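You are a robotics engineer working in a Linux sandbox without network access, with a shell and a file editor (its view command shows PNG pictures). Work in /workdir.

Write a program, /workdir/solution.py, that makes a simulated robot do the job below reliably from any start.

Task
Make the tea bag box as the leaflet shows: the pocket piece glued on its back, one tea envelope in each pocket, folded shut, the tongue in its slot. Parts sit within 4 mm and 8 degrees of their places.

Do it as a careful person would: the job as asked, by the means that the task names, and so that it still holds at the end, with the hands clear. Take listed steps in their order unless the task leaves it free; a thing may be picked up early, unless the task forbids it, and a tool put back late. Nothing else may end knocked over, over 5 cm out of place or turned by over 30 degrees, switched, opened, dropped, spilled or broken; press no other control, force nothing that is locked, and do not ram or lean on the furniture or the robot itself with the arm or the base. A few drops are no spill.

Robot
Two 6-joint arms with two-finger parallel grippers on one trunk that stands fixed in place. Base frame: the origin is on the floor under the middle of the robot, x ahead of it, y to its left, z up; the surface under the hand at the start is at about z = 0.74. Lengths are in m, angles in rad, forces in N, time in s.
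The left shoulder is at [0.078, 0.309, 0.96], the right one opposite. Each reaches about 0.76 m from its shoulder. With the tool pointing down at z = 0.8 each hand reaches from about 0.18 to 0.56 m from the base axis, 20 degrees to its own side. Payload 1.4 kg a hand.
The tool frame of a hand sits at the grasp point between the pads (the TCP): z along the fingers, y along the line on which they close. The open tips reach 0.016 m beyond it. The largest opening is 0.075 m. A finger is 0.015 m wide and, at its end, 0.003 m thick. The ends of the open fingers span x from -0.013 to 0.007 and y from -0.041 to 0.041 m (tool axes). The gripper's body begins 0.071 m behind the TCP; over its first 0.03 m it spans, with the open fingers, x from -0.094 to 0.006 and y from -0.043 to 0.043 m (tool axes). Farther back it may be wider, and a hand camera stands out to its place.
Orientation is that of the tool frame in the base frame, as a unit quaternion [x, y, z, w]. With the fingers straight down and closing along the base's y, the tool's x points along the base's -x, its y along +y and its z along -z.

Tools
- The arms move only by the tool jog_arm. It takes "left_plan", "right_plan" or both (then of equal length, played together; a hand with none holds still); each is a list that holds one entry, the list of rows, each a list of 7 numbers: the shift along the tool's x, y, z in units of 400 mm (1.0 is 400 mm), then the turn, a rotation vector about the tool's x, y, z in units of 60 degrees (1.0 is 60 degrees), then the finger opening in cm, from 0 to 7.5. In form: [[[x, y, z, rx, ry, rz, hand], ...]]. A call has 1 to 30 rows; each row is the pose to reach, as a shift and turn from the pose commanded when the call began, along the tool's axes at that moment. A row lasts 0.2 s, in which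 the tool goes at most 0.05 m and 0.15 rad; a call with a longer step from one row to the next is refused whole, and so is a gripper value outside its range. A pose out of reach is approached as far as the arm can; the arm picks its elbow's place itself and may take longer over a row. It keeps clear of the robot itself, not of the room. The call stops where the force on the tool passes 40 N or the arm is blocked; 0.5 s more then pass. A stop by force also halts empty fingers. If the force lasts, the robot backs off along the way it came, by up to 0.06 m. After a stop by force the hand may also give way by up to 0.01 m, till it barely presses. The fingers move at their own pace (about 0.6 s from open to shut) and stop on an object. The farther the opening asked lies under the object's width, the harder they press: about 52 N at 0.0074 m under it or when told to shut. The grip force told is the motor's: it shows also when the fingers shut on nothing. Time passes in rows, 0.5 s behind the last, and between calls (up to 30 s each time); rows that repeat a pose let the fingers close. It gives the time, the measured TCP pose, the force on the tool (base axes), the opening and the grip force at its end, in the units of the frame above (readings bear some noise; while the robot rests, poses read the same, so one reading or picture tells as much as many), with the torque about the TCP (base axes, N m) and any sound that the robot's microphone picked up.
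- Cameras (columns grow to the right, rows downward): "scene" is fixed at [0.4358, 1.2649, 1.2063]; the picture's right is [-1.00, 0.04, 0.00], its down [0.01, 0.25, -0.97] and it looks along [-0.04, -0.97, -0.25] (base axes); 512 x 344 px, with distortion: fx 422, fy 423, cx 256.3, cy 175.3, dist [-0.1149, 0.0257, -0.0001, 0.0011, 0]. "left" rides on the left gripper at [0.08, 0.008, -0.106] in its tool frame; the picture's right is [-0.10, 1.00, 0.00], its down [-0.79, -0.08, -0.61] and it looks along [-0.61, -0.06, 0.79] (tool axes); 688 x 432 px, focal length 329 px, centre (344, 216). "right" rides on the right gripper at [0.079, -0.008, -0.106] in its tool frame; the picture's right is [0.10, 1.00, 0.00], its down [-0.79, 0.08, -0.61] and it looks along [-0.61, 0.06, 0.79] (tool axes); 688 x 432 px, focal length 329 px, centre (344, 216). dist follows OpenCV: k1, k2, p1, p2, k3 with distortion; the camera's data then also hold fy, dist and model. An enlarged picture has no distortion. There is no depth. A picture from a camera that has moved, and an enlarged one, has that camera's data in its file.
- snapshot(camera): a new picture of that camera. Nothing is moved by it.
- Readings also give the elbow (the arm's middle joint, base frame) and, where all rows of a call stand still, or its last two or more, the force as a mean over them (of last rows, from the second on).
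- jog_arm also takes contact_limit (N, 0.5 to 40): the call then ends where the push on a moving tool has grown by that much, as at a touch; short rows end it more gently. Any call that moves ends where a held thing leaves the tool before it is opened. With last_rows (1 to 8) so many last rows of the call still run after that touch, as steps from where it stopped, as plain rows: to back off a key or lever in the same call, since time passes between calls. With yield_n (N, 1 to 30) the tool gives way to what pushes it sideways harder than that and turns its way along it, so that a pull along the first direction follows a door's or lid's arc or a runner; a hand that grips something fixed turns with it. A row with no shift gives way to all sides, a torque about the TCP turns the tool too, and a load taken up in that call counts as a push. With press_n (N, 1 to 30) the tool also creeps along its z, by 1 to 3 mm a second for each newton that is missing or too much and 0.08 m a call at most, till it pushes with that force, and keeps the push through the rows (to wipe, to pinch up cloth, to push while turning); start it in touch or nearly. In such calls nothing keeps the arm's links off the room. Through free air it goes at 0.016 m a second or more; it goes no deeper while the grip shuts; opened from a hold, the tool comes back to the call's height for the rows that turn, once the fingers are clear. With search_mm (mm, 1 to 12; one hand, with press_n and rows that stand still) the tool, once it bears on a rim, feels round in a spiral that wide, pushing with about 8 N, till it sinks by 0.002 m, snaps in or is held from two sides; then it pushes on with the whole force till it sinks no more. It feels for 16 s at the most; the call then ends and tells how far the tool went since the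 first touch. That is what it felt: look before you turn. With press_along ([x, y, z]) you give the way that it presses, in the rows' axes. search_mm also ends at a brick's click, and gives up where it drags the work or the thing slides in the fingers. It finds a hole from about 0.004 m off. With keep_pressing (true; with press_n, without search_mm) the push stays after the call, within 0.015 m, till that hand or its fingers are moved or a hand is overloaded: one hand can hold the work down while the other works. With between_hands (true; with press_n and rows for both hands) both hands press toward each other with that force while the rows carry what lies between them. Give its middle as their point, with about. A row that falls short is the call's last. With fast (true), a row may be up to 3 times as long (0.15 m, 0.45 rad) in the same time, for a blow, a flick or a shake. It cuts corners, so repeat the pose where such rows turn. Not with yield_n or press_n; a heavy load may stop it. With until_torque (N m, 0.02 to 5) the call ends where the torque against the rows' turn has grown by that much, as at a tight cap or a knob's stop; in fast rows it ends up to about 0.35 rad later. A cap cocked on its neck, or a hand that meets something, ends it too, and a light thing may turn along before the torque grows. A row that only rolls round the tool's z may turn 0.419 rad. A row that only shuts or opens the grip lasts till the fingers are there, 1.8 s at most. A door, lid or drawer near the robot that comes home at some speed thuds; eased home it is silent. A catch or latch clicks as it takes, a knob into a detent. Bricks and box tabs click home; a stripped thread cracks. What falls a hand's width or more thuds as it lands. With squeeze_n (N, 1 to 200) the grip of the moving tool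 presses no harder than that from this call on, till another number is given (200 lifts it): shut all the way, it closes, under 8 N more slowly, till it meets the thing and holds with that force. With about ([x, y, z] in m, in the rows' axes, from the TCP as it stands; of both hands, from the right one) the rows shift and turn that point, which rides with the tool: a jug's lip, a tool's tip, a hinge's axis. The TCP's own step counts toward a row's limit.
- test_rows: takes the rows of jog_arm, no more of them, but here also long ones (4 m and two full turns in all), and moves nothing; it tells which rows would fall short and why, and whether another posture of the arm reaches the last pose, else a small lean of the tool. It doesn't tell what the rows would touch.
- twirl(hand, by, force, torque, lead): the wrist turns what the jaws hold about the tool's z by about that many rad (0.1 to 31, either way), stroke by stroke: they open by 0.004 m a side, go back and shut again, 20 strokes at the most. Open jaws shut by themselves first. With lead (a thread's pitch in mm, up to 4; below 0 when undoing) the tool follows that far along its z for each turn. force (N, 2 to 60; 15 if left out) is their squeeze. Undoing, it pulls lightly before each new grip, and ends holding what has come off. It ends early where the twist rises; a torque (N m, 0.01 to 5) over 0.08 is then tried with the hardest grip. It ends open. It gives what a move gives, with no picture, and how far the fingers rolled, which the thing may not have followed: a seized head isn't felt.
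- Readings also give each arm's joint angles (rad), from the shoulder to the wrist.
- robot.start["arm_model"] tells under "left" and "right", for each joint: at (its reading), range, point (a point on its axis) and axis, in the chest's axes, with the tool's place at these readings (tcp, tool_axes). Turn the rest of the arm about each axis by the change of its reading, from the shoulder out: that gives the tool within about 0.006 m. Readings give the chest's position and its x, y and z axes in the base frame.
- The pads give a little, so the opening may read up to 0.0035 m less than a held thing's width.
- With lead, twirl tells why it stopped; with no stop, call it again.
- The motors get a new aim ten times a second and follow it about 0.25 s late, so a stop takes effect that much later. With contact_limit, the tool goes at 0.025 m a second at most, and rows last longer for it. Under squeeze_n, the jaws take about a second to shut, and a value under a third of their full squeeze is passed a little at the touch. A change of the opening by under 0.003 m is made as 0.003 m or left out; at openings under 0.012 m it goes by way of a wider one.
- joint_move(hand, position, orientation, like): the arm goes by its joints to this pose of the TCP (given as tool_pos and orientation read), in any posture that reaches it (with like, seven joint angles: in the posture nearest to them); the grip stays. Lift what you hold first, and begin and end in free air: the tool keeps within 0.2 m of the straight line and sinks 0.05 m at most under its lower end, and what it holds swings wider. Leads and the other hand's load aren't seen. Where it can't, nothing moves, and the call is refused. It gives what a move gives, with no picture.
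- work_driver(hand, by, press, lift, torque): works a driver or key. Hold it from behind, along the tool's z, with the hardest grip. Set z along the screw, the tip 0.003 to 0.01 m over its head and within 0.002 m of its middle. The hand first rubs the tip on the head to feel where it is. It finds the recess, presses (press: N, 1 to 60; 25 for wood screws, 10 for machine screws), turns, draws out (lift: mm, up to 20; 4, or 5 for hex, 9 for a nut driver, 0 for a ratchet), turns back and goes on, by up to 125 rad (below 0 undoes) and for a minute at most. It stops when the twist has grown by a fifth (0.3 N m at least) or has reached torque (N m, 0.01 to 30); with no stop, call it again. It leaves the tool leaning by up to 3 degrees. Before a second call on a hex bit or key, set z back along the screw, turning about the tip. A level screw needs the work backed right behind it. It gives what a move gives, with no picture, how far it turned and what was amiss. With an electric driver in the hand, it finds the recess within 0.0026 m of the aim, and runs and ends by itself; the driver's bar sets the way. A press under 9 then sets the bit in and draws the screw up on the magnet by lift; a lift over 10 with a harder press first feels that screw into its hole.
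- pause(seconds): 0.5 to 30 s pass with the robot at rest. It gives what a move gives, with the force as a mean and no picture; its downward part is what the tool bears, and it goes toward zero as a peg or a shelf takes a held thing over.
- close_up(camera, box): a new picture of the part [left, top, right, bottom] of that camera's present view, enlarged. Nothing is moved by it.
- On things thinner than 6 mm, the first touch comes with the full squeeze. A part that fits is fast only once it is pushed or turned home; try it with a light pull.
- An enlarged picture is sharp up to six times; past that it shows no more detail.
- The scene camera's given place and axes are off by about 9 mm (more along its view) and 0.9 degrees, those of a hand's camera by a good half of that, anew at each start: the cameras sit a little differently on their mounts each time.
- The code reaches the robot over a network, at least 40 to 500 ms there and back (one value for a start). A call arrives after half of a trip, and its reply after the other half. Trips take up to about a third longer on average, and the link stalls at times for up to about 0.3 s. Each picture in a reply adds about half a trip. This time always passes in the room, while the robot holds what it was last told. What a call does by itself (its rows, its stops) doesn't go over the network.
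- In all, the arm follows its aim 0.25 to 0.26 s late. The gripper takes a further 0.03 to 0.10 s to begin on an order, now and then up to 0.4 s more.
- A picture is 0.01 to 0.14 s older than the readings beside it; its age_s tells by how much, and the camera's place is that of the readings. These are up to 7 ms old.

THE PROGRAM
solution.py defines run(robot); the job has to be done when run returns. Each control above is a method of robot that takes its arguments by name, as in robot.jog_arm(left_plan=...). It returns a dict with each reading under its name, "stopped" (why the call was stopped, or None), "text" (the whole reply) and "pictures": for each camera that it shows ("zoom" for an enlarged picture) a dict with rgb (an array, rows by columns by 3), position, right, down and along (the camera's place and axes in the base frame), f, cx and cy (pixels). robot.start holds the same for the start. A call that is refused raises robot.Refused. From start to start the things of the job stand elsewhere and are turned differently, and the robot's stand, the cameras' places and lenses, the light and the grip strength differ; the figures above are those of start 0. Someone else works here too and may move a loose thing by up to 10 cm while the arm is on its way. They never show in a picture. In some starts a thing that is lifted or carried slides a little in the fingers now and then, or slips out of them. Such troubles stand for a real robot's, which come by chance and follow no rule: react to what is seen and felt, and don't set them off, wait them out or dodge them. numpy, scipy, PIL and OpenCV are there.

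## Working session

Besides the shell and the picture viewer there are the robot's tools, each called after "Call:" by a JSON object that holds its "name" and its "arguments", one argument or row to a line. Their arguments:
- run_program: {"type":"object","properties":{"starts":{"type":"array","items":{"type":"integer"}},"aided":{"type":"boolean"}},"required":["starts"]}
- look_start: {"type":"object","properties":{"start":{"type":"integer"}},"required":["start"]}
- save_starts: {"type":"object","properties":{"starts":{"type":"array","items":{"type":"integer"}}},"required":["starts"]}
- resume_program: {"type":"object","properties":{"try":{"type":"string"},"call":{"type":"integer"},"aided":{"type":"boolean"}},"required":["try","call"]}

Start 0 reads:
time: 0.0
left_tool_pos: [0.2752, 0.4388, 0.9952]
left_orientation: [-0.003, 1.0, 0.005, -0.001]
left_force: [0.4, 0.4, 0.6]
left_torque: [0.01, 0.01, -0.03]
left_width: 0.0749
left_gripper_force: 0.1
left_joint angles: [-0.487, 0.082, 0.0, 1.681, 1.375, 1.58, -0.482]
left_elbow: [0.097, 0.3189, 1.2229]
right_tool_pos: [0.3541, -0.1746, 0.9535]
right_orientation: [-0.002, 1.0, 0.004, 0.001]
right_force: [-0.4, -1.3, 0.9]
right_torque: [0.0, 0.01, -0.02]
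right_width: 0.0749
right_gripper_force: 0.1
right_joint angles: [0.353, 0.339, 0.0, 1.532, 1.265, 1.564, 0.349]
right_elbow: [0.1609, -0.263, 1.2091]
chest position: [-0.0001, -0.0002, 0.9599]
chest axes: [[1.0, 0.0, 0.0], [0.0, 1.0, 0.0], [0.0, 0.0, 1.0]]
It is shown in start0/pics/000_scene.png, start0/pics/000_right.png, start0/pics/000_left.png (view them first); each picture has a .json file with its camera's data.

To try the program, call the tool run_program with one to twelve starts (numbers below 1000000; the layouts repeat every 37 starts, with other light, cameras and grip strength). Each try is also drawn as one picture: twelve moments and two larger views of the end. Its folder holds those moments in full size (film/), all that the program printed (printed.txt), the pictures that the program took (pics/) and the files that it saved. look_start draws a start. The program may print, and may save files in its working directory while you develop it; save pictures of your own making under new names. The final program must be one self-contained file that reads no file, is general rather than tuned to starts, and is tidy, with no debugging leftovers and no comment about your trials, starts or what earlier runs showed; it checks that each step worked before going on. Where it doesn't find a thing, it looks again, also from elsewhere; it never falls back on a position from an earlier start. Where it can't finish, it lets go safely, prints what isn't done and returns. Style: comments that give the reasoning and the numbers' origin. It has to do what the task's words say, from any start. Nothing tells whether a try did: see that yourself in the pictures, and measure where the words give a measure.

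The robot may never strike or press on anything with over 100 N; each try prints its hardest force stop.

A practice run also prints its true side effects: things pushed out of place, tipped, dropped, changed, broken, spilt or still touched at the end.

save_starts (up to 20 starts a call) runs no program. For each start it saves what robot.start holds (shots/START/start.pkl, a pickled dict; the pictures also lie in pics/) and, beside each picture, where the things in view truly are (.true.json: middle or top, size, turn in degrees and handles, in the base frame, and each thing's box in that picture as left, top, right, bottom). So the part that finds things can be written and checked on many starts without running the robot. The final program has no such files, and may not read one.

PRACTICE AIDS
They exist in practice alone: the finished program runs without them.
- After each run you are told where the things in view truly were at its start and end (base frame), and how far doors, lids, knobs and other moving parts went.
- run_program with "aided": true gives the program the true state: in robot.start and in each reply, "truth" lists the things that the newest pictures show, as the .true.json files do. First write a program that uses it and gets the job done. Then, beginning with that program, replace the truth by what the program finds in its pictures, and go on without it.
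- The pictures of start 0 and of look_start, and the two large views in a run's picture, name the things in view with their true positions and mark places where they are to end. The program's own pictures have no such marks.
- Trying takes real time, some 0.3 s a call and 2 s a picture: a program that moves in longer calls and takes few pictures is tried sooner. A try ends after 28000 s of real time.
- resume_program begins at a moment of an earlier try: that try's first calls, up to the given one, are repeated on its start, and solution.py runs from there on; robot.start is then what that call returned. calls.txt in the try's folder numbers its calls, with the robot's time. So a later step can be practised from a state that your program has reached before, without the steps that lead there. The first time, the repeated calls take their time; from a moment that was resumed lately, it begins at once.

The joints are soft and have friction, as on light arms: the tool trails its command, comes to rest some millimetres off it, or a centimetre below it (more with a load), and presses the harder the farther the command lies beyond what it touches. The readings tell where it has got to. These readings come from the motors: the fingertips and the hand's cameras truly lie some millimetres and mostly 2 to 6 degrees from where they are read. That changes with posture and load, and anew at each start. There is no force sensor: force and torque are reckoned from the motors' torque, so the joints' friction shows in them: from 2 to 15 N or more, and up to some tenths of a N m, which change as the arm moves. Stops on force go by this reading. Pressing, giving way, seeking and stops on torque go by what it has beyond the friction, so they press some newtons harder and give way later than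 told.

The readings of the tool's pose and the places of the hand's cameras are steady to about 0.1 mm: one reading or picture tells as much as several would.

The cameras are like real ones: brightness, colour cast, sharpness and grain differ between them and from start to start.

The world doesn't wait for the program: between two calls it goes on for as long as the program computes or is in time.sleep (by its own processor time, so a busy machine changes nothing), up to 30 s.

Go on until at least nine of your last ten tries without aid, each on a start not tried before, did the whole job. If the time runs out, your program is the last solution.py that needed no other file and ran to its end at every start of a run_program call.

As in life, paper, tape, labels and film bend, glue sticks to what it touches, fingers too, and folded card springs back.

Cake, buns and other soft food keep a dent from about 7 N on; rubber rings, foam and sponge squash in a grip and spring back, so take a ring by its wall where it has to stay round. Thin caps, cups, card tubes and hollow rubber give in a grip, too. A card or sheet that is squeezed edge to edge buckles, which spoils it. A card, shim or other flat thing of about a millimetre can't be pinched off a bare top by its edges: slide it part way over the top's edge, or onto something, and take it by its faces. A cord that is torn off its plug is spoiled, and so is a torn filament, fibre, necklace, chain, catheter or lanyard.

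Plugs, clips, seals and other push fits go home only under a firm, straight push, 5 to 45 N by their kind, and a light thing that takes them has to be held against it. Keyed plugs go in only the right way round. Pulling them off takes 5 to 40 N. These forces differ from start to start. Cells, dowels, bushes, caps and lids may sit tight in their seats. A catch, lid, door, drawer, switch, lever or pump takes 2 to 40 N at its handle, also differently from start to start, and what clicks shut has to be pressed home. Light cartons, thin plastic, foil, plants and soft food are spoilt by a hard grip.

```bash
cd /workdir; ls -laR . | head -50; cat start0/pics/*.json; nproc; free -g; python3 -V; pip list 2>/dev/null
```

```text
.:
total 16
drwxr-xr-x  4 agent agent 4096 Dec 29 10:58 .
drwxr-xr-x 22 root  root  4096 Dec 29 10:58 ..
drwxr-xr-x  2 agent agent 4096 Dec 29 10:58 pics
drwxr-xr-x  3 agent agent 4096 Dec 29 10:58 start0

./pics:
total 8
drwxr-xr-x 2 agent agent 4096 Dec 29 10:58 .
drwxr-xr-x 4 agent agent 4096 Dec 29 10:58 ..

./start0:
total 12
drwxr-xr-x 3 agent agent 4096 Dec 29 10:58 .
drwxr-xr-x 4 agent agent 4096 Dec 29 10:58 ..
drwxr-xr-x 2 agent agent 4096 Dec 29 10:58 pics

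./start0/pics:
total 1044
drwxr-xr-x 2 agent agent   4096 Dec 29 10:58 .
drwxr-xr-x 3 agent agent   4096 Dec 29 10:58 ..
-rw-r--r-- 1 agent agent    199 Jan  1  1970 000_left.json
-rw-r--r-- 1 agent agent 388701 Jan  1  1970 000_left.png
-rw-r--r-- 1 agent agent    198 Jan  1  1970 000_right.json
-rw-r--r-- 1 agent agent 364630 Jan  1  1970 000_right.png
-rw-r--r-- 1 agent agent    274 Jan  1  1970 000_scene.json
-rw-r--r-- 1 agent agent 290653 Jan  1  1970 000_scene.png
{"position": [0.1971, 0.4452, 1.1022], "right": [0.0931, 0.9956, 0.0092], "down": [0.7879, -0.0793, 0.6107], "along": [0.6089, -0.0497, -0.7918], "f": 329.4, "cx": 344.0, "cy": 216.0, "age_s": 0.109}{"position": [0.2734, -0.1841, 1.0596], "right": [-0.1008, 0.9948, 0.0075], "down": [0.7853, 0.075, 0.6145], "along": [0.6108, 0.0678, -0.7889], "f": 329.4, "cx": 344.0, "cy": 216.0, "age_s": 0.127}{"position": [0.4358, 1.2649, 1.2063], "right": [-0.999, 0.044, 0.0], "down": [0.0112, 0.2536, -0.9672], "along": [-0.0425, -0.9663, -0.2538], "f": 422.0, "cx": 256.3, "cy": 175.3, "fy": 423.0, "dist": [-0.1149, 0.0257, -0.0001, 0.0011, 0], "model": "radial", "age_s": 0.14}2
               total        used        free      shared  buff/cache   available
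Mem:               3           0           3           0           0           3
Swap:              0           0           0
Python 3.13.15
```

View /workdir/start0/pics/000_scene.png

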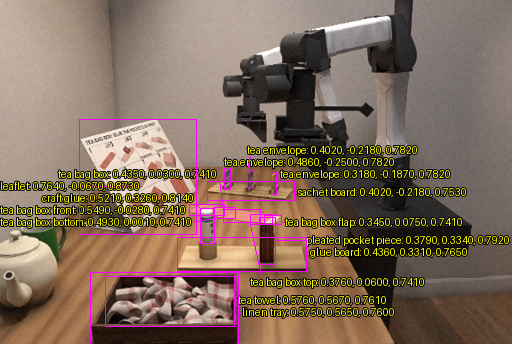

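View /workdir/start0/pics/000_right.png

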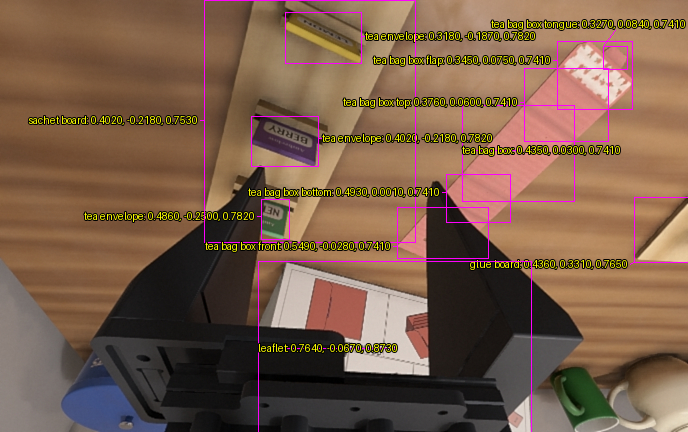

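View /workdir/start0/pics/000_left.png

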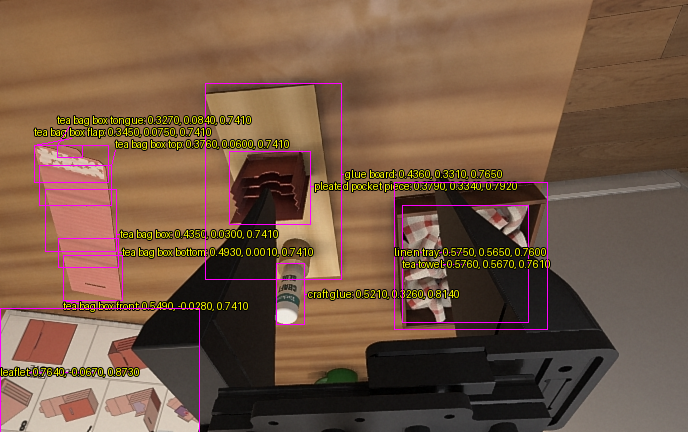

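Call:
{"name": "save_starts", "arguments": {
  "starts": [0,1,2,3,4,5,6,7,8,9,10,11,12,13,14,15,16,17,18,19]
}}

```text
shots/0: start.pkl, pics/000_scene.true.json, pics/000_right.true.json, pics/000_left.true.json
shots/1: start.pkl, pics/000_scene.true.json, pics/000_right.true.json, pics/000_left.true.json
shots/2: start.pkl, pics/000_scene.true.json, pics/000_right.true.json, pics/000_left.true.json
shots/3: start.pkl, pics/000_scene.true.json, pics/000_right.true.json, pics/000_left.true.json
shots/4: start.pkl, pics/000_scene.true.json, pics/000_right.true.json, pics/000_left.true.json
shots/5: start.pkl, pics/000_scene.true.json, pics/000_right.true.json, pics/000_left.true.json
shots/6: start.pkl, pics/000_scene.true.json, pics/000_right.true.json, pics/000_left.true.json
shots/7: start.pkl, pics/000_scene.true.json, pics/000_right.true.json, pics/000_left.true.json
shots/8: start.pkl, pics/000_scene.true.json, pics/000_right.true.json, pics/000_left.true.json
shots/9: start.pkl, pics/000_scene.true.json, pics/000_right.true.json, pics/000_left.true.json
shots/10: start.pkl, pics/000_scene.true.json, pics/000_right.true.json, pics/000_left.true.json
shots/11: start.pkl, pics/000_scene.true.json, pics/000_right.true.json, pics/000_left.true.json
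shots/12: start.pkl, pics/000_scene.true.json, pics/000_right.true.json, pics/000_left.true.json
shots/13: start.pkl, pics/000_scene.true.json, pics/000_right.true.json, pics/000_left.true.json
shots/14: start.pkl, pics/000_scene.true.json, pics/000_right.true.json, pics/000_left.true.json
shots/15: start.pkl, pics/000_scene.true.json, pics/000_right.true.json, pics/000_left.true.json
shots/16: start.pkl, pics/000_scene.true.json, pics/000_right.true.json, pics/000_left.true.json
shots/17: start.pkl, pics/000_scene.true.json, pics/000_right.true.json, pics/000_left.true.json
shots/18: start.pkl, pics/000_scene.true.json, pics/000_right.true.json, pics/000_left.true.json
shots/19: start.pkl, pics/000_scene.true.json, pics/000_right.true.json, pics/000_left.true.json
```

```bash
cd /workdir; cat > solution.py <<'EOF'
import numpy as np, pickle
from scipy.spatial.transform import Rotation as Rot
from PIL import Image

def pose(r, h):
    return np.array(r[h+'_tool_pos']), Rot.from_quat(r[h+'_orientation']).as_matrix()

def down(yaw, pitch=0.0):
    R0 = np.array([[-1,0,0],[0,1,0],[0,0,-1.]])
    return Rot.from_euler('z', yaw, degrees=True).as_matrix() @ Rot.from_euler('y', -pitch, degrees=True).as_matrix() @ R0

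def run(robot):
    r = robot.start
    print([m for m in dir(robot) if not m.startswith('_')])
    z = robot.close_up(camera='scene', box=[70,110,210,240]); print(z['text'])
    z = robot.close_up(camera='scene', box=[185,195,290,275])
    z = robot.close_up(camera='scene', box=[205,150,300,215])
    R = down(0, 20)
    r = robot.joint_move(hand='right', position=[0.46,-0.06,1.02], orientation=list(Rot.from_matrix(down(-10,15)).as_quat()))
    print(r['text'])
    r = robot.snapshot(camera='right'); print(r['text'], r.keys())
    r = robot.jog_arm(right_plan=[[[0,0,0,0,0.1,0,7.5]]]); print(r['text'], r.keys(), r['pictures'].keys())
    r = robot.joint_move(hand='right', position=[0.50,-0.06,0.98], orientation=list(Rot.from_matrix(down(-10,20)).as_quat()))
    r = robot.snapshot(camera='right')
    r = robot.snapshot(camera='scene')
EOF
```

```text
(no output)
```

Call:
{"name": "run_program", "arguments": {
  "starts": [0],
  "aided": true
}}

```text
start 0: the program crashed; ended at 1 s after 4 calls; force stops 0; side effects: none; picture: runs/002_start0/film.png
truly, at the start (base frame, m): tea bag box middle [0.435, 0.03, 0.741], turned 63.0 degrees; pleated pocket piece middle [0.379, 0.334, 0.792], turned -93.0 degrees; tea envelope middle [0.486, -0.25, 0.782], turned -110.0 degrees; tea envelope middle [0.318, -0.187, 0.782], turned -110.0 degrees; tea envelope middle [0.402, -0.218, 0.782], turned -110.0 degrees; sachet board middle [0.402, -0.218, 0.753], turned -110.0 degrees; tea bag box bottom middle [0.493, 0.001, 0.741], turned to 0.0 degrees (shut 90.0, open 0.0); tea bag box top middle [0.376, 0.06, 0.741], turned to 0.0 degrees (shut 90.0, open 0.0); craft glue middle [0.521, 0.326, 0.814], turned -93.0 degrees; glue board middle [0.436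, 0.331, 0.765], turned -93.0 degrees; tea bag box front middle [0.549, -0.028, 0.741], turned to 0.0 degrees (shut 90.0, open 0.0); tea bag box flap middle [0.345, 0.075, 0.741], turned to 0.0 degrees (shut 90.0, open 0.0); tea bag box tongue middle [0.327, 0.084, 0.741], turned to 0.0 degrees (shut 90.0, open 0.0); tea towel middle [0.576, 0.567, 0.761], its own corners [[0.457, 0.638, 0.747], [0.457, 0.482, 0.759], [0.693, 0.496, 0.747], [0.693, 0.637, 0.747]], 32% lying open; linen tray middle [0.575, 0.565, 0.76], turned -90.0 degrees; leaflet middle [0.764, -0.067, 0.873], turned -110.0 degrees
truly, at the end (base frame, m): tea bag box middle [0.435, 0.03, 0.741], turned 63.0 degrees; pleated pocket piece middle [0.379, 0.334, 0.792], turned -93.0 degrees; tea envelope middle [0.486, -0.25, 0.782], turned -110.0 degrees; tea envelope middle [0.318, -0.187, 0.782], turned -110.0 degrees; tea envelope middle [0.402, -0.218, 0.782], turned -110.0 degrees; sachet board middle [0.402, -0.218, 0.753], turned -110.0 degrees; tea bag box bottom middle [0.493, 0.001, 0.741], turned to 0.0 degrees (shut 90.0, open 0.0); tea bag box top middle [0.376, 0.06, 0.741], turned to 0.0 degrees (shut 90.0, open 0.0); craft glue middle [0.521, 0.326, 0.814], turned -93.0 degrees; glue board middle [0.436, 0.331, 0.765], turned -93.0 degrees; tea bag box front middle [0.549, -0.028, 0.741], turned to 0.0 degrees (shut 90.0, open 0.0); tea bag box flap middle [0.345, 0.075, 0.741], turned to 0.0 degrees (shut 90.0, open 0.0); tea bag box tongue middle [0.327, 0.084, 0.741], turned to 0.0 degrees (shut 90.0, open 0.0); tea towel middle [0.576, 0.567, 0.761], its own corners [[0.457, 0.638, 0.747], [0.457, 0.482, 0.759], [0.693, 0.496, 0.747], [0.693, 0.637, 0.747]], 32% lying open;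 linen tray middle [0.575, 0.565, 0.76], turned -90.0 degrees; leaflet middle [0.764, -0.067, 0.873], turned -110.0 degrees
truly, parts that move: tea bag box bottom turns from 90 (shut) to 0 (open) degrees: 0 at the start, 0 to 0 on the way, 0 at the end; tea bag box top turns from 90 (shut) to 0 (open) degrees: 0 at the start, 0 to 0 on the way, 0 at the end; tea bag box front turns from 90 (shut) to 0 (open) degrees: 0 at the start, 0 to 0 on the way, 0 at the end; tea bag box flap turns from 90 (shut) to 0 (open) degrees: 0 at the start, 0 to 0 on the way, 0 at the end; tea bag box tongue turns from 90 (shut) to 0 (open) degrees: 0 at the start, 0 to 0 on the way, 0 at the end
['Refused', 'start']
2.60 times; it has an f, cx and cy of its own
Traceback (most recent call last):
  File "solution.py", line 19, in run
    r = robot.joint_move(hand='right', position=[0.46,-0.06,1.02], orientation=list(Rot.from_matrix(down(-10,15)).as_quat()))
Refused: it found no way there; nothing moved
```

```bash
cd /workdir; ls -R runs/002_start0 | head -40; cat runs/002_start0/calls.txt; cat runs/002_start0/pics/*zoom.json
```

```text
runs/002_start0:
calls.txt
film
film.png
pics
printed.txt
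solution.py

runs/002_start0/film:
00_0s.png
01_0s.png
02_0s.png
03_0s.png
04_0s.png
05_0s.png
06_1s.png
07_1s.png
08_1s.png
09_1s.png
10_1s.png
11_1s.png

runs/002_start0/pics:
000_left.json
000_left.png
000_right.json
000_right.png
000_scene.json
000_scene.png
001_zoom.json
001_zoom.png
002_zoom.json
002_zoom.png
003_zoom.json
003_zoom.png
1 0.1 s close_up
2 0.4 s close_up
3 0.7 s close_up
{"position": [0.4358, 1.2649, 1.2063], "right": [-0.999, 0.044, 0.0], "down": [0.0112, 0.2536, -0.9672], "along": [-0.0425, -0.9663, -0.2538], "f": 1095.2, "cx": 564.5, "cy": 173.5, "age_s": 0.136}{"position": [0.4358, 1.2649, 1.2063], "right": [-0.999, 0.044, 0.0], "down": [0.0112, 0.2536, -0.9672], "along": [-0.0425, -0.9663, -0.2538], "f": 1805.8, "cx": 337.6, "cy": -84.3, "age_s": 0.125}{"position": [0.4358, 1.2649, 1.2063], "right": [-0.999, 0.044, 0.0], "down": [0.0112, 0.2536, -0.9672], "along": [-0.0425, -0.9663, -0.2538], "f": 2241.5, "cx": 276.1, "cy": 134.5, "age_s": 0.128}
```

View /workdir/runs/002_start0/pics/001_zoom.png

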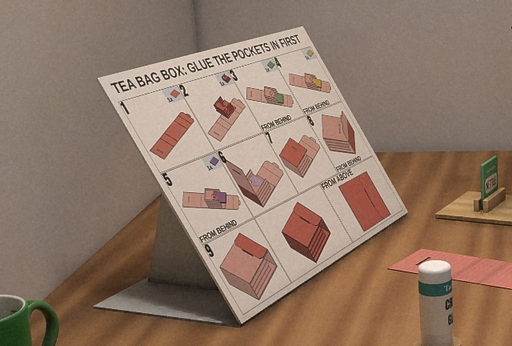

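View /workdir/runs/002_start0/pics/002_zoom.png

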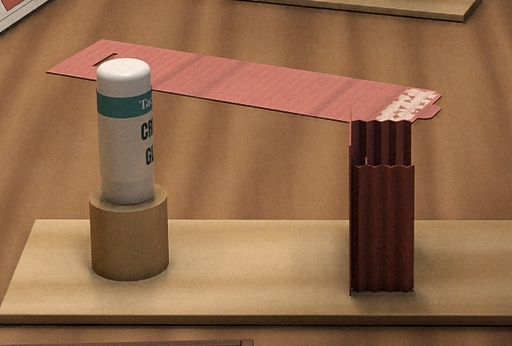

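View /workdir/runs/002_start0/film.png

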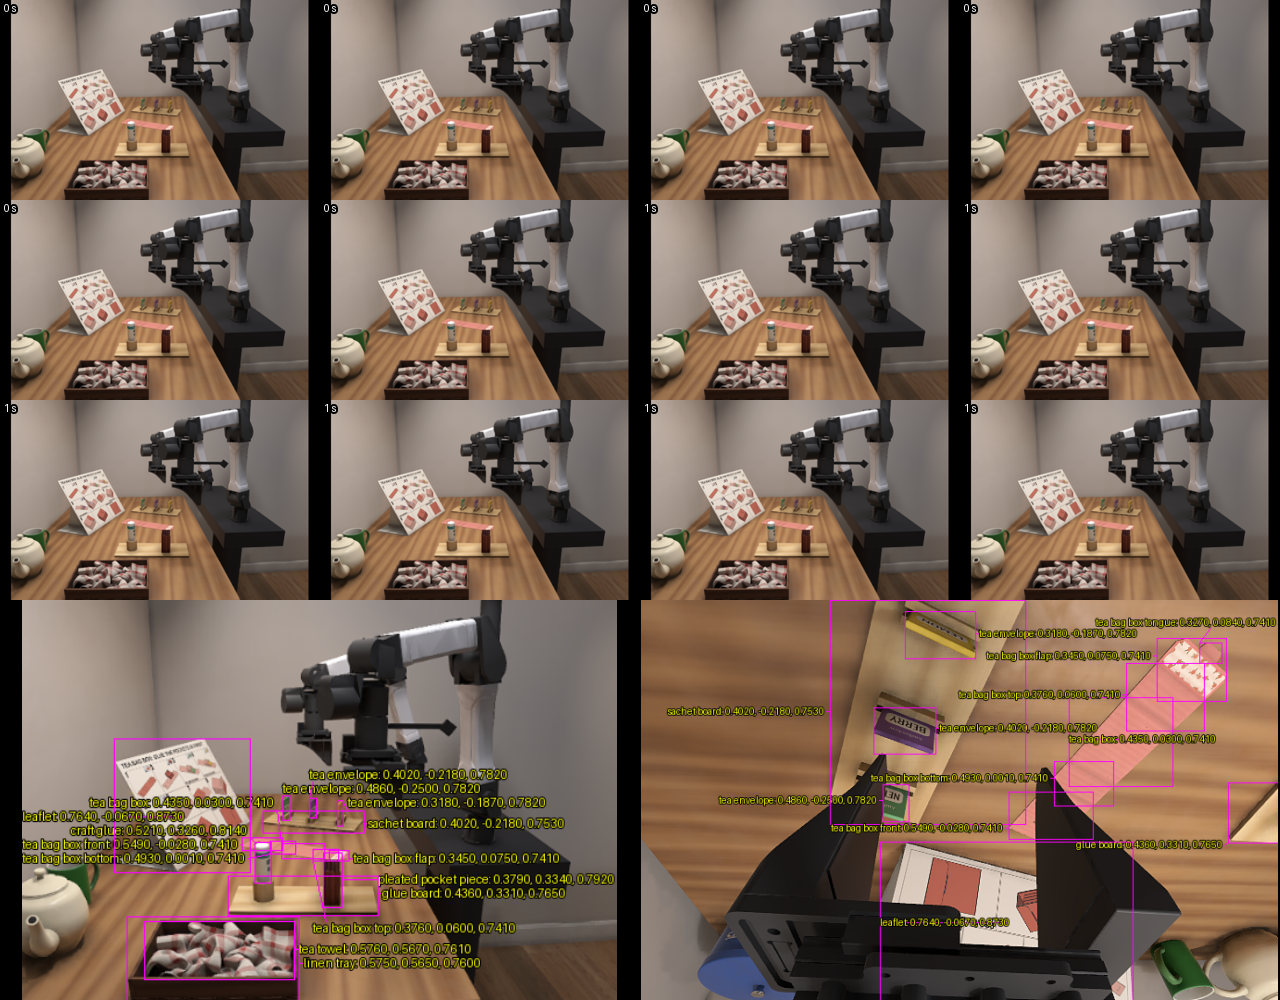

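```bash
cd /workdir; cat > kin.py <<'EOF'
import numpy as np, pickle
from scipy.spatial.transform import Rotation as Rot
def rv(v): return Rot.from_rotvec(v).as_matrix()
def down(yaw, pitch=0.0, roll=0.0):
    R0 = np.array([[-1,0,0],[0,1,0],[0,0,-1.]])
    return Rot.from_euler('z', yaw, degrees=True).as_matrix() @ Rot.from_euler('y', -pitch, degrees=True).as_matrix() @ Rot.from_euler('x', roll, degrees=True).as_matrix() @ R0
def rod(a,t):
    K=np.array([[0,-a[2],a[1]],[a[2],0,-a[0]],[-a[1],a[0],0]])
    return np.eye(3)+np.sin(t)*K+(1-np.cos(t))*K@K
class Kin:
    def __init__(s, start, h):
        m=start['arm_model'][h]
        s.at=np.array(m['at']); s.rng=np.array(m['range']); s.pt=np.array(m['point']); s.ax=np.array(m['axis'])
        s.tcp=np.array(m['tcp']); s.R=np.array(m['tool_axes']).T
        s.c=np.array(start['chest position']); s.C=np.array(start['chest axes']).T
        s.idx=[0,1,3,4,5,6]
        for i in s.idx: s.ax[i]/=np.linalg.norm(s.ax[i])
    def fk(s,q,full=False):
        R=np.eye(3); t=np.zeros(3); P=[];A=[]
        for i in s.idx:
            P.append(R@s.pt[i]+t); A.append(R@s.ax[i])
            Ri=rod(s.ax[i],q[i]-s.at[i]); ti=s.pt[i]-Ri@s.pt[i]
            t=R@ti+t; R=R@Ri
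        p=s.C@(R@s.tcp+t)+s.c; Rt=s.C@R@s.R
        if full: return p,Rt,np.array(P)@s.C.T+s.c,np.array(A)@s.C.T
        return p,Rt
    def ik(s,p,R,q0=None,it=60):
        q=np.array(s.at if q0 is None else q0,float)
        for k in range(it):
            pp,RR,P,A=s.fk(q,True)
            e=np.r_[p-pp,0.2*Rot.from_matrix(R@RR.T).as_rotvec()]
            if np.linalg.norm(e)<1e-5: break
            J=np.r_[np.cross(A,pp-P).T,0.2*A.T]
            d=np.linalg.solve(J.T@J+1e-4*np.eye(6),J.T@e)
            d*=min(1,0.4/np.abs(d).max())
            q[s.idx]=np.clip(q[s.idx]+d,s.rng[s.idx,0],s.rng[s.idx,1])
        return q,np.linalg.norm(e)
if __name__=='__main__':
    st=pickle.load(open('shots/0/start.pkl','rb'))
    np.set_printoptions(precision=3,suppress=True,linewidth=150)
    for h in ('left','right'):
        k=Kin(st,h)
        print(k.fk(np.array(st[h+'_joint angles'])))
        print(k.fk(np.array([0,0,0,np.pi/2,0,np.pi/2,0]),True))
    print(k.ik(np.array([0.46,-0.06,1.02]),down(-10,15)))
    print(k.ik(np.array([0.46,-0.1,1.0]),down(0,40)))
    print(k.ik(np.array([0.45,-0.1,0.95]),down(0,40)))
EOF
python3 kin.py
python3 - <<'EOF'
import json
for s in range(20):
    d=json.load(open(f'/workdir/shots/{s}/pics/000_scene.true.json'))
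    print('---',s)
    for t in d['things']:
        if 'size' in t: print('  ',t['name'],t['centre'],t['size'],t['yaw'],t['tilt'],t['foot_top_z'])
        elif t['name']=='tea bag box front': print('  ',t['name'],t['centre'],t['handles'],t['pivot'])
EOF
```

```text
(array([0.275, 0.439, 0.995]), array([[-1.   , -0.005, -0.001],
       [-0.005,  1.   ,  0.01 ],
       [ 0.001,  0.01 , -1.   ]]))
(array([0.565, 0.3  , 1.24 ]), array([[-0.,  0.,  1.],
       [ 0.,  1., -0.],
       [-1.,  0.,  0.]]), array([[0.06 , 0.3  , 0.919],
       [0.08 , 0.3  , 0.96 ],
       [0.08 , 0.3  , 1.224],
       [0.325, 0.3  , 1.284],
       [0.399, 0.3  , 1.324],
       [0.434, 0.3  , 1.284]]), array([[ 0.,  0., -1.],
       [ 0.,  1.,  0.],
       [ 0.,  1.,  0.],
       [ 0.,  1.,  0.],
       [ 0., -0.,  1.],
       [-1.,  0., -0.]]))
(array([ 0.354, -0.175,  0.953]), array([[-1.   , -0.004,  0.003],
       [-0.004,  1.   ,  0.008],
       [-0.003,  0.008, -1.   ]]))
(array([ 0.565, -0.3  ,  1.24 ]), array([[ 0., -0.,  1.],
       [ 0.,  1.,  0.],
       [-1.,  0.,  0.]]), array([[ 0.06 , -0.3  ,  0.919],
       [ 0.08 , -0.3  ,  0.96 ],
       [ 0.08 , -0.3  ,  1.224],
       [ 0.325, -0.3  ,  1.284],
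       [ 0.399, -0.3  ,  1.323],
       [ 0.434, -0.3  ,  1.284]]), array([[ 0.,  0.,  1.],
       [ 0.,  1.,  0.],
       [ 0.,  1., -0.],
       [ 0.,  1.,  0.],
       [ 0., -0., -1.],
       [ 1.,  0.,  0.]]))
(array([0.541, 0.989, 0.   , 0.168, 1.536, 1.741, 0.698]), np.float64(0.014506126053159457))
(array([0.55 , 0.261, 0.   , 1.547, 0.713, 1.913, 0.439]), np.float64(4.166161584839779e-07))
(array([0.564, 0.248, 0.   , 1.762, 0.515, 1.921, 0.451]), np.float64(2.947462196703635e-07))
--- 0
   tea bag box [0.435, 0.03, 0.741] [0.08, 0.092, 0.002] 63.0 0 [0.74, 0.741]
   pleated pocket piece [0.379, 0.334, 0.792] [0.078, 0.089, 0.036] -93.0 90 [0.748, 0.837]
   tea envelope [0.486, -0.25, 0.782] [0.056, 0.068, 0.005] -110.0 90 [0.748, 0.816]
   tea envelope [0.318, -0.187, 0.782] [0.056, 0.068, 0.005] -110.0 90 [0.748, 0.816]
   tea envelope [0.402, -0.218, 0.782] [0.056, 0.068, 0.005] -110.0 90 [0.748, 0.816]
   sachet board [0.402, -0.218, 0.753] [0.12, 0.3, 0.026] -110.0 0 [0.74, 0.766]
   craft glue [0.521, 0.326, 0.814] [0.03, 0.03, 0.108] -93.0 0 [0.76, 0.868]
   glue board [0.436, 0.331, 0.765] [0.12, 0.3, 0.05] -93.0 0 [0.74, 0.79]
   tea bag box front [0.549, -0.028, 0.741] [[0.577, -0.056, 0.741]] [0.51, -0.008, 0.741]
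   linen tray [0.575, 0.565, 0.76] [0.18, 0.25, 0.04] -90.0 0 [0.74, 0.78]
   leaflet [0.764, -0.067, 0.873] [0.42, 0.193, 0.265] -110.0 0 [0.74, 1.005]
--- 1
   tea bag box [0.417, 0.046, 0.741] [0.08, 0.092, 0.002] -130.0 0 [0.74, 0.741]
   pleated pocket piece [0.331, 0.342, 0.792] [0.078, 0.089, 0.036] -99.0 90 [0.748, 0.837]
   tea envelope [0.473, -0.244, 0.782] [0.056, 0.068, 0.005] -95.0 90 [0.748, 0.816]
   tea envelope [0.294, -0.227, 0.782] [0.056, 0.068, 0.005] -95.0 90 [0.748, 0.816]
   tea envelope [0.384, -0.235, 0.782] [0.056, 0.068, 0.005] -95.0 90 [0.748, 0.816]
   tea bag box front [0.319, 0.129, 0.741] [[0.299, 0.164, 0.741]] [0.353, 0.101, 0.741]
   sachet board [0.384, -0.235, 0.753] [0.12, 0.3, 0.026] -95.0 0 [0.74, 0.766]
   craft glue [0.472, 0.319, 0.814] [0.03, 0.03, 0.108] -99.0 0 [0.76, 0.868]
   glue board [0.388, 0.333, 0.765] [0.12, 0.3, 0.05] -99.0 0 [0.74, 0.79]
--- 2
   tea bag box [0.346, 0.013, 0.741] [0.08, 0.092, 0.002] -46.0 0 [0.74, 0.741]
   pleated pocket piece [0.338, 0.309, 0.792] [0.078, 0.089, 0.036] -110.0 90 [0.748, 0.837]
   tea envelope [0.465, -0.203, 0.782] [0.056, 0.068, 0.005] -82.0 90 [0.748, 0.816]
   tea envelope [0.287, -0.227, 0.782] [0.056, 0.068, 0.005] -82.0 90 [0.748, 0.816]
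   tea envelope [0.376, -0.215, 0.782] [0.056, 0.068, 0.005] -82.0 90 [0.748, 0.816]
   sachet board [0.376, -0.215, 0.753] [0.12, 0.3, 0.026] -82.0 0 [0.74, 0.766]
   tea bag box front [0.253, -0.076, 0.741] [[0.217, -0.092, 0.741]] [0.285, -0.045, 0.741]
   craft glue [0.472, 0.26, 0.814] [0.03, 0.03, 0.108] -110.0 0 [0.76, 0.868]
   glue board [0.392, 0.289, 0.765] [0.12, 0.3, 0.05] -110.0 0 [0.74, 0.79]
--- 3
   tea bag box [0.497, 0.048, 0.741] [0.08, 0.092, 0.002] -164.0 0 [0.74, 0.741]
   pleated pocket piece [0.431, 0.317, 0.792] [0.078, 0.089, 0.036] -71.0 90 [0.748, 0.837]
   tea envelope [0.573, -0.21, 0.782] [0.056, 0.068, 0.005] -97.0 90 [0.748, 0.816]
   tea envelope [0.395, -0.188, 0.782] [0.056, 0.068, 0.005] -97.0 90 [0.748, 0.816]
   tea envelope [0.484, -0.199, 0.782] [0.056, 0.068, 0.005] -97.0 90 [0.748, 0.816]
   sachet board [0.484, -0.199, 0.753] [0.12, 0.3, 0.026] -97.0 0 [0.74, 0.766]
   tea bag box front [0.462, 0.172, 0.741] [[0.464, 0.211, 0.741]] [0.474, 0.129, 0.741]
   glue board [0.486, 0.335, 0.765] [0.12, 0.3, 0.05] -71.0 0 [0.74, 0.79]
   craft glue [0.566, 0.362, 0.814] [0.03, 0.03, 0.108] -71.0 0 [0.76, 0.868]
--- 4
   tea bag box [0.431, 0.126, 0.741] [0.08, 0.092, 0.002] 125.0 0 [0.74, 0.741]
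   pleated pocket piece [0.358, 0.385, 0.792] [0.078, 0.089, 0.036] -100.0 90 [0.748, 0.837]
   tea envelope [0.519, -0.115, 0.782] [0.056, 0.068, 0.005] -88.0 90 [0.748, 0.816]
   tea envelope [0.339, -0.121, 0.782] [0.056, 0.068, 0.005] -88.0 90 [0.748, 0.816]
   tea envelope [0.429, -0.118, 0.782] [0.056, 0.068, 0.005] -88.0 90 [0.748, 0.816]
   craft glue [0.499, 0.361, 0.814] [0.03, 0.03, 0.108] -100.0 0 [0.76, 0.868]
   tea bag box front [0.537, 0.199, 0.741] [[0.575, 0.21, 0.741]] [0.5, 0.174, 0.741]
   glue board [0.415, 0.375, 0.765] [0.12, 0.3, 0.05] -100.0 0 [0.74, 0.79]
   sachet board [0.429, -0.118, 0.753] [0.12, 0.3, 0.026] -88.0 0 [0.74, 0.766]
--- 5
   tea bag box [0.425, 0.023, 0.741] [0.08, 0.092, 0.002] -64.0 0 [0.74, 0.741]
   pleated pocket piece [0.398, 0.274, 0.792] [0.078, 0.089, 0.036] -96.0 90 [0.748, 0.837]
   tea envelope [0.514, -0.203, 0.782] [0.056, 0.068, 0.005] -80.0 90 [0.748, 0.816]
   tea envelope [0.337, -0.236, 0.782] [0.056, 0.068, 0.005] -80.0 90 [0.748, 0.816]
   tea envelope [0.426, -0.22, 0.782] [0.056, 0.068, 0.005] -80.0 90 [0.748, 0.816]
   tea bag box front [0.31, -0.033, 0.741] [[0.271, -0.037, 0.741]] [0.35, -0.014, 0.741]
   sachet board [0.426, -0.22, 0.753] [0.12, 0.3, 0.026] -80.0 0 [0.74, 0.766]
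   glue board [0.455, 0.268, 0.765] [0.12, 0.3, 0.05] -96.0 0 [0.74, 0.79]
   craft glue [0.54, 0.259, 0.814] [0.03, 0.03, 0.108] -96.0 0 [0.76, 0.868]
   leaflet [0.702, -0.046, 0.873] [0.42, 0.193, 0.265] -91.0 0 [0.74, 1.005]
--- 6
   tea bag box [0.51, 0.035, 0.741] [0.08, 0.092, 0.002] -47.0 0 [0.74, 0.741]
   pleated pocket piece [0.454, 0.349, 0.792] [0.078, 0.089, 0.036] -91.0 90 [0.748, 0.837]
   tea envelope [0.565, -0.205, 0.782] [0.056, 0.068, 0.005] -85.0 90 [0.748, 0.816]
   tea envelope [0.385, -0.22, 0.782] [0.056, 0.068, 0.005] -85.0 90 [0.748, 0.816]
   tea envelope [0.475, -0.212, 0.782] [0.056, 0.068, 0.005] -85.0 90 [0.748, 0.816]
   tea bag box front [0.417, -0.053, 0.741] [[0.381, -0.069, 0.741]] [0.449, -0.022, 0.741]
   glue board [0.512, 0.348, 0.765] [0.12, 0.3, 0.05] -91.0 0 [0.74, 0.79]
   craft glue [0.597, 0.346, 0.814] [0.03, 0.03, 0.108] -91.0 0 [0.76, 0.868]
   sachet board [0.475, -0.212, 0.753] [0.12, 0.3, 0.026] -85.0 0 [0.74, 0.766]
--- 7
   tea bag box [0.365, -0.049, 0.741] [0.08, 0.092, 0.002] -110.0 0 [0.74, 0.741]
   pleated pocket piece [0.269, 0.248, 0.792] [0.078, 0.089, 0.036] -85.0 90 [0.748, 0.837]
   tea envelope [0.422, -0.286, 0.782] [0.056, 0.068, 0.005] -89.0 90 [0.748, 0.816]
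   tea envelope [0.332, -0.288, 0.782] [0.056, 0.068, 0.005] -89.0 90 [0.748, 0.816]
   tea bag box front [0.244, -0.004, 0.741] [[0.214, 0.021, 0.741]] [0.286, -0.02, 0.741]
   sachet board [0.332, -0.288, 0.753] [0.12, 0.3, 0.026] -89.0 0 [0.74, 0.766]
   craft glue [0.411, 0.26, 0.814] [0.03, 0.03, 0.108] -85.0 0 [0.76, 0.868]
   glue board [0.327, 0.253, 0.765] [0.12, 0.3, 0.05] -85.0 0 [0.74, 0.79]
   leaflet [0.701, -0.085, 0.873] [0.42, 0.193, 0.265] -96.0 0 [0.74, 1.005]
--- 8
   tea bag box [0.347, -0.015, 0.741] [0.08, 0.092, 0.002] 42.0 0 [0.74, 0.741]
   pleated pocket piece [0.293, 0.246, 0.792] [0.078, 0.089, 0.036] -81.0 90 [0.748, 0.837]
   tea envelope [0.466, -0.256, 0.782] [0.056, 0.068, 0.005] -88.0 90 [0.748, 0.816]
   tea envelope [0.286, -0.262, 0.782] [0.056, 0.068, 0.005] -88.0 90 [0.748, 0.816]
   tea envelope [0.376, -0.259, 0.782] [0.056, 0.068, 0.005] -88.0 90 [0.748, 0.816]
   sachet board [0.376, -0.259, 0.753] [0.12, 0.3, 0.026] -88.0 0 [0.74, 0.766]
   craft glue [0.434, 0.268, 0.814] [0.03, 0.03, 0.108] -81.0 0 [0.76, 0.868]
   glue board [0.35, 0.255, 0.765] [0.12, 0.3, 0.05] -81.0 0 [0.74, 0.79]
   tea bag box front [0.433, -0.111, 0.741] [[0.447, -0.148, 0.741]] [0.403, -0.078, 0.741]
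   leaflet [0.723, -0.143, 0.873] [0.42, 0.193, 0.265] -71.0 0 [0.74, 1.005]
--- 9
   tea bag box [0.388, -0.107, 0.741] [0.08, 0.092, 0.002] -68.0 0 [0.74, 0.741]
   pleated pocket piece [0.327, 0.202, 0.792] [0.078, 0.089, 0.036] -71.0 90 [0.748, 0.837]
   tea envelope [0.475, -0.322, 0.782] [0.056, 0.068, 0.005] -82.0 90 [0.748, 0.816]
   tea envelope [0.296, -0.346, 0.782] [0.056, 0.068, 0.005] -82.0 90 [0.748, 0.816]
   tea envelope [0.386, -0.334, 0.782] [0.056, 0.068, 0.005] -82.0 90 [0.748, 0.816]
   glue board [0.381, 0.22, 0.765] [0.12, 0.3, 0.05] -71.0 0 [0.74, 0.79]
   sachet board [0.386, -0.334, 0.753] [0.12, 0.3, 0.026] -82.0 0 [0.74, 0.766]
   craft glue [0.462, 0.247, 0.814] [0.03, 0.03, 0.108] -71.0 0 [0.76, 0.868]
   tea bag box front [0.268, -0.155, 0.741] [[0.229, -0.156, 0.741]] [0.31, -0.138, 0.741]
   linen tray [0.575, 0.465, 0.76] [0.18, 0.25, 0.04] -90.0 0 [0.74, 0.78]
--- 10
   tea bag box [0.523, 0.105, 0.741] [0.08, 0.092, 0.002] 83.0 0 [0.74, 0.741]
   pleated pocket piece [0.49, 0.435, 0.792] [0.078, 0.089, 0.036] -116.0 90 [0.748, 0.837]
   tea envelope [0.625, -0.125, 0.782] [0.056, 0.068, 0.005] -87.0 90 [0.748, 0.816]
   tea envelope [0.446, -0.135, 0.782] [0.056, 0.068, 0.005] -87.0 90 [0.748, 0.816]
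   tea envelope [0.536, -0.13, 0.782] [0.056, 0.068, 0.005] -87.0 90 [0.748, 0.816]
   craft glue [0.618, 0.373, 0.814] [0.03, 0.03, 0.108] -116.0 0 [0.76, 0.868]
   tea bag box front [0.651, 0.09, 0.741] [[0.686, 0.073, 0.741]] [0.606, 0.095, 0.741]
   glue board [0.542, 0.41, 0.765] [0.12, 0.3, 0.05] -116.0 0 [0.74, 0.79]
   sachet board [0.536, -0.13, 0.753] [0.12, 0.3, 0.026] -87.0 0 [0.74, 0.766]
--- 11
   tea bag box [0.373, -0.029, 0.741] [0.08, 0.092, 0.002] 175.0 0 [0.74, 0.741]
   pleated pocket piece [0.268, 0.234, 0.792] [0.078, 0.089, 0.036] -83.0 90 [0.748, 0.837]
   tea envelope [0.41, -0.284, 0.782] [0.056, 0.068, 0.005] -98.0 90 [0.748, 0.816]
   tea envelope [0.32, -0.271, 0.782] [0.056, 0.068, 0.005] -98.0 90 [0.748, 0.816]
   sachet board [0.32, -0.271, 0.753] [0.12, 0.3, 0.026] -98.0 0 [0.74, 0.766]
   tea bag box front [0.384, 0.099, 0.741] [[0.401, 0.134, 0.741]] [0.381, 0.054, 0.741]
   craft glue [0.41, 0.252, 0.814] [0.03, 0.03, 0.108] -83.0 0 [0.76, 0.868]
   glue board [0.325, 0.241, 0.765] [0.12, 0.3, 0.05] -83.0 0 [0.74, 0.79]
   leaflet [0.676, -0.115, 0.873] [0.42, 0.193, 0.265] -82.0 0 [0.74, 1.005]
--- 12
   tea bag box [0.358, 0.093, 0.741] [0.08, 0.092, 0.002] 175.0 0 [0.74, 0.741]
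   pleated pocket piece [0.262, 0.395, 0.792] [0.078, 0.089, 0.036] -104.0 90 [0.748, 0.837]
   tea envelope [0.425, -0.164, 0.782] [0.056, 0.068, 0.005] -89.0 90 [0.748, 0.816]
   tea envelope [0.245, -0.167, 0.782] [0.056, 0.068, 0.005] -89.0 90 [0.748, 0.816]
   tea envelope [0.335, -0.165, 0.782] [0.056, 0.068, 0.005] -89.0 90 [0.748, 0.816]
   sachet board [0.335, -0.165, 0.753] [0.12, 0.3, 0.026] -89.0 0 [0.74, 0.766]
   tea bag box front [0.37, 0.221, 0.741] [[0.387, 0.257, 0.741]] [0.366, 0.177, 0.741]
   craft glue [0.4, 0.36, 0.814] [0.03, 0.03, 0.108] -104.0 0 [0.76, 0.868]
   glue board [0.318, 0.381, 0.765] [0.12, 0.3, 0.05] -104.0 0 [0.74, 0.79]
   leaflet [0.637, -0.022, 0.873] [0.42, 0.193, 0.265] -99.0 0 [0.74, 1.005]
--- 13
   tea bag box [0.501, 0.066, 0.741] [0.08, 0.092, 0.002] 134.0 0 [0.74, 0.741]
   pleated pocket piece [0.425, 0.306, 0.792] [0.078, 0.089, 0.036] -74.0 90 [0.748, 0.837]
   tea envelope [0.582, -0.16, 0.782] [0.056, 0.068, 0.005] -87.0 90 [0.748, 0.816]
   tea envelope [0.403, -0.171, 0.782] [0.056, 0.068, 0.005] -87.0 90 [0.748, 0.816]
   tea envelope [0.492, -0.165, 0.782] [0.056, 0.068, 0.005] -87.0 90 [0.748, 0.816]
   glue board [0.48, 0.322, 0.765] [0.12, 0.3, 0.05] -74.0 0 [0.74, 0.79]
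   tea bag box front [0.594, 0.154, 0.741] [[0.63, 0.17, 0.741]] [0.562, 0.124, 0.741]
   craft glue [0.562, 0.344, 0.814] [0.03, 0.03, 0.108] -74.0 0 [0.76, 0.868]
   sachet board [0.492, -0.165, 0.753] [0.12, 0.3, 0.026] -87.0 0 [0.74, 0.766]
--- 14
   tea bag box [0.471, 0.041, 0.741] [0.08, 0.092, 0.002] -138.0 0 [0.74, 0.741]
   pleated pocket piece [0.401, 0.325, 0.792] [0.078, 0.089, 0.036] -95.0 90 [0.748, 0.837]
   tea envelope [0.529, -0.182, 0.782] [0.056, 0.068, 0.005] -87.0 90 [0.748, 0.816]
   tea envelope [0.35, -0.191, 0.782] [0.056, 0.068, 0.005] -87.0 90 [0.748, 0.816]
   tea envelope [0.44, -0.186, 0.782] [0.056, 0.068, 0.005] -87.0 90 [0.748, 0.816]
   tea bag box front [0.386, 0.137, 0.741] [[0.371, 0.173, 0.741]] [0.415, 0.104, 0.741]
   glue board [0.458, 0.32, 0.765] [0.12, 0.3, 0.05] -95.0 0 [0.74, 0.79]
   craft glue [0.543, 0.312, 0.814] [0.03, 0.03, 0.108] -95.0 0 [0.76, 0.868]
   sachet board [0.44, -0.186, 0.753] [0.12, 0.3, 0.026] -87.0 0 [0.74, 0.766]
--- 15
   tea bag box [0.495, 0.071, 0.741] [0.08, 0.092, 0.002] -112.0 0 [0.74, 0.741]
   pleated pocket piece [0.389, 0.332, 0.792] [0.078, 0.089, 0.036] -89.0 90 [0.748, 0.837]
   tea envelope [0.566, -0.199, 0.782] [0.056, 0.068, 0.005] -92.0 90 [0.748, 0.816]
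   tea envelope [0.386, -0.191, 0.782] [0.056, 0.068, 0.005] -92.0 90 [0.748, 0.816]
   tea envelope [0.476, -0.195, 0.782] [0.056, 0.068, 0.005] -92.0 90 [0.748, 0.816]
   craft glue [0.532, 0.333, 0.814] [0.03, 0.03, 0.108] -89.0 0 [0.76, 0.868]
   glue board [0.447, 0.332, 0.765] [0.12, 0.3, 0.05] -89.0 0 [0.74, 0.79]
   tea bag box front [0.376, 0.119, 0.741] [[0.346, 0.145, 0.741]] [0.417, 0.102, 0.741]
   sachet board [0.476, -0.195, 0.753] [0.12, 0.3, 0.026] -92.0 0 [0.74, 0.766]
--- 16
   tea bag box [0.474, -0.082, 0.741] [0.08, 0.092, 0.002] 53.0 0 [0.74, 0.741]
   pleated pocket piece [0.413, 0.212, 0.792] [0.078, 0.089, 0.036] -66.0 90 [0.748, 0.837]
   tea envelope [0.583, -0.325, 0.782] [0.056, 0.068, 0.005] -83.0 90 [0.748, 0.816]
   tea envelope [0.405, -0.346, 0.782] [0.056, 0.068, 0.005] -83.0 90 [0.748, 0.816]
   tea envelope [0.494, -0.335, 0.782] [0.056, 0.068, 0.005] -83.0 90 [0.748, 0.816]
   craft glue [0.543, 0.271, 0.814] [0.03, 0.03, 0.108] -66.0 0 [0.76, 0.868]
   glue board [0.466, 0.236, 0.765] [0.12, 0.3, 0.05] -66.0 0 [0.74, 0.79]
   sachet board [0.494, -0.335, 0.753] [0.12, 0.3, 0.026] -83.0 0 [0.74, 0.766]
   linen tray [0.675, 0.465, 0.76] [0.18, 0.25, 0.04] -90.0 0 [0.74, 0.78]
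--- 17
   tea bag box [0.406, 0.016, 0.741] [0.08, 0.092, 0.002] 3.0 0 [0.74, 0.741]
   pleated pocket piece [0.347, 0.267, 0.792] [0.078, 0.089, 0.036] -91.0 90 [0.748, 0.837]
   tea envelope [0.516, -0.241, 0.782] [0.056, 0.068, 0.005] -88.0 90 [0.748, 0.816]
   tea envelope [0.336, -0.246, 0.782] [0.056, 0.068, 0.005] -88.0 90 [0.748, 0.816]
   tea envelope [0.426, -0.244, 0.782] [0.056, 0.068, 0.005] -88.0 90 [0.748, 0.816]
   sachet board [0.426, -0.244, 0.753] [0.12, 0.3, 0.026] -88.0 0 [0.74, 0.766]
   craft glue [0.49, 0.265, 0.814] [0.03, 0.03, 0.108] -91.0 0 [0.76, 0.868]
   tea bag box front [0.412, -0.112, 0.741] [[0.401, -0.15, 0.741]] [0.41, -0.068, 0.741]
   glue board [0.405, 0.266, 0.765] [0.12, 0.3, 0.05] -91.0 0 [0.74, 0.79]
--- 18
   tea bag box [0.357, 0.061, 0.741] [0.08, 0.092, 0.002] 107.0 0 [0.74, 0.741]
   pleated pocket piece [0.279, 0.31, 0.792] [0.078, 0.089, 0.036] -74.0 90 [0.748, 0.837]
   tea envelope [0.41, -0.249, 0.782] [0.056, 0.068, 0.005] -99.0 90 [0.748, 0.816]
   tea envelope [0.233, -0.22, 0.782] [0.056, 0.068, 0.005] -99.0 90 [0.748, 0.816]
   tea envelope [0.322, -0.235, 0.782] [0.056, 0.068, 0.005] -99.0 90 [0.748, 0.816]
   sachet board [0.322, -0.235, 0.753] [0.12, 0.3, 0.026] -99.0 0 [0.74, 0.766]
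   tea bag box front [0.48, 0.099, 0.741] [[0.519, 0.097, 0.741]] [0.437, 0.086, 0.741]
   craft glue [0.417, 0.349, 0.814] [0.03, 0.03, 0.108] -74.0 0 [0.76, 0.868]
   glue board [0.335, 0.326, 0.765] [0.12, 0.3, 0.05] -74.0 0 [0.74, 0.79]
   leaflet [0.664, -0.002, 0.873] [0.42, 0.193, 0.265] -98.0 0 [0.74, 1.005]
--- 19
   tea bag box [0.316, 0.14, 0.741] [0.08, 0.092, 0.002] 118.0 0 [0.74, 0.741]
   pleated pocket piece [0.288, 0.36, 0.792] [0.078, 0.089, 0.036] -82.0 90 [0.748, 0.837]
   tea envelope [0.413, -0.099, 0.782] [0.056, 0.068, 0.005] -78.0 90 [0.748, 0.816]
   tea envelope [0.237, -0.136, 0.782] [0.056, 0.068, 0.005] -78.0 90 [0.748, 0.816]
   tea envelope [0.325, -0.117, 0.782] [0.056, 0.068, 0.005] -78.0 90 [0.748, 0.816]
   sachet board [0.325, -0.117, 0.753] [0.12, 0.3, 0.026] -78.0 0 [0.74, 0.766]
   tea bag box front [0.429, 0.2, 0.741] [[0.468, 0.206, 0.741]] [0.39, 0.179, 0.741]
   craft glue [0.429, 0.378, 0.814] [0.03, 0.03, 0.108] -82.0 0 [0.76, 0.868]
   glue board [0.345, 0.367, 0.765] [0.12, 0.3, 0.05] -82.0 0 [0.74, 0.79]
   leaflet [0.664, 0.116, 0.873] [0.42, 0.193, 0.265] -91.0 0 [0.74, 1.005]
```

```bash
cd /workdir; cat > solution.py <<'EOF'
import numpy as np, pickle
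from scipy.spatial.transform import Rotation as Rot
from PIL import Image

def down(yaw, pitch=0.0):
    R0 = np.array([[-1,0,0],[0,1,0],[0,0,-1.]])
    return Rot.from_euler('z', yaw, degrees=True).as_matrix() @ Rot.from_euler('y', -pitch, degrees=True).as_matrix() @ R0
def jm(robot,h,p,R):
    r = robot.joint_move(hand=h, position=list(map(float,p)), orientation=list(map(float,Rot.from_matrix(R).as_quat())))
    print(r['text']); return r
def run(robot):
    r = robot.start
    r = jm(robot,'right',[0.52,-0.03,1.08],down(-15,45))
    r = robot.snapshot(camera='right'); print(r['text'], r.keys())
    r = robot.jog_arm(right_plan=[[[0,0,0,0,0.1,0,7.5]]]); print(r['text'], r.keys(), r['pictures'].keys())
    r = jm(robot,'right',[0.58,-0.02,1.08],down(-15,55))
    r = robot.snapshot(camera='right')
    for b in ([120,0,350,145],[340,0,570,145],[120,120,350,265],[340,120,570,265]):
        robot.close_up(camera='right',box=b)
    r = robot.snapshot(camera='scene')
EOF
```

```text
(no output)
```

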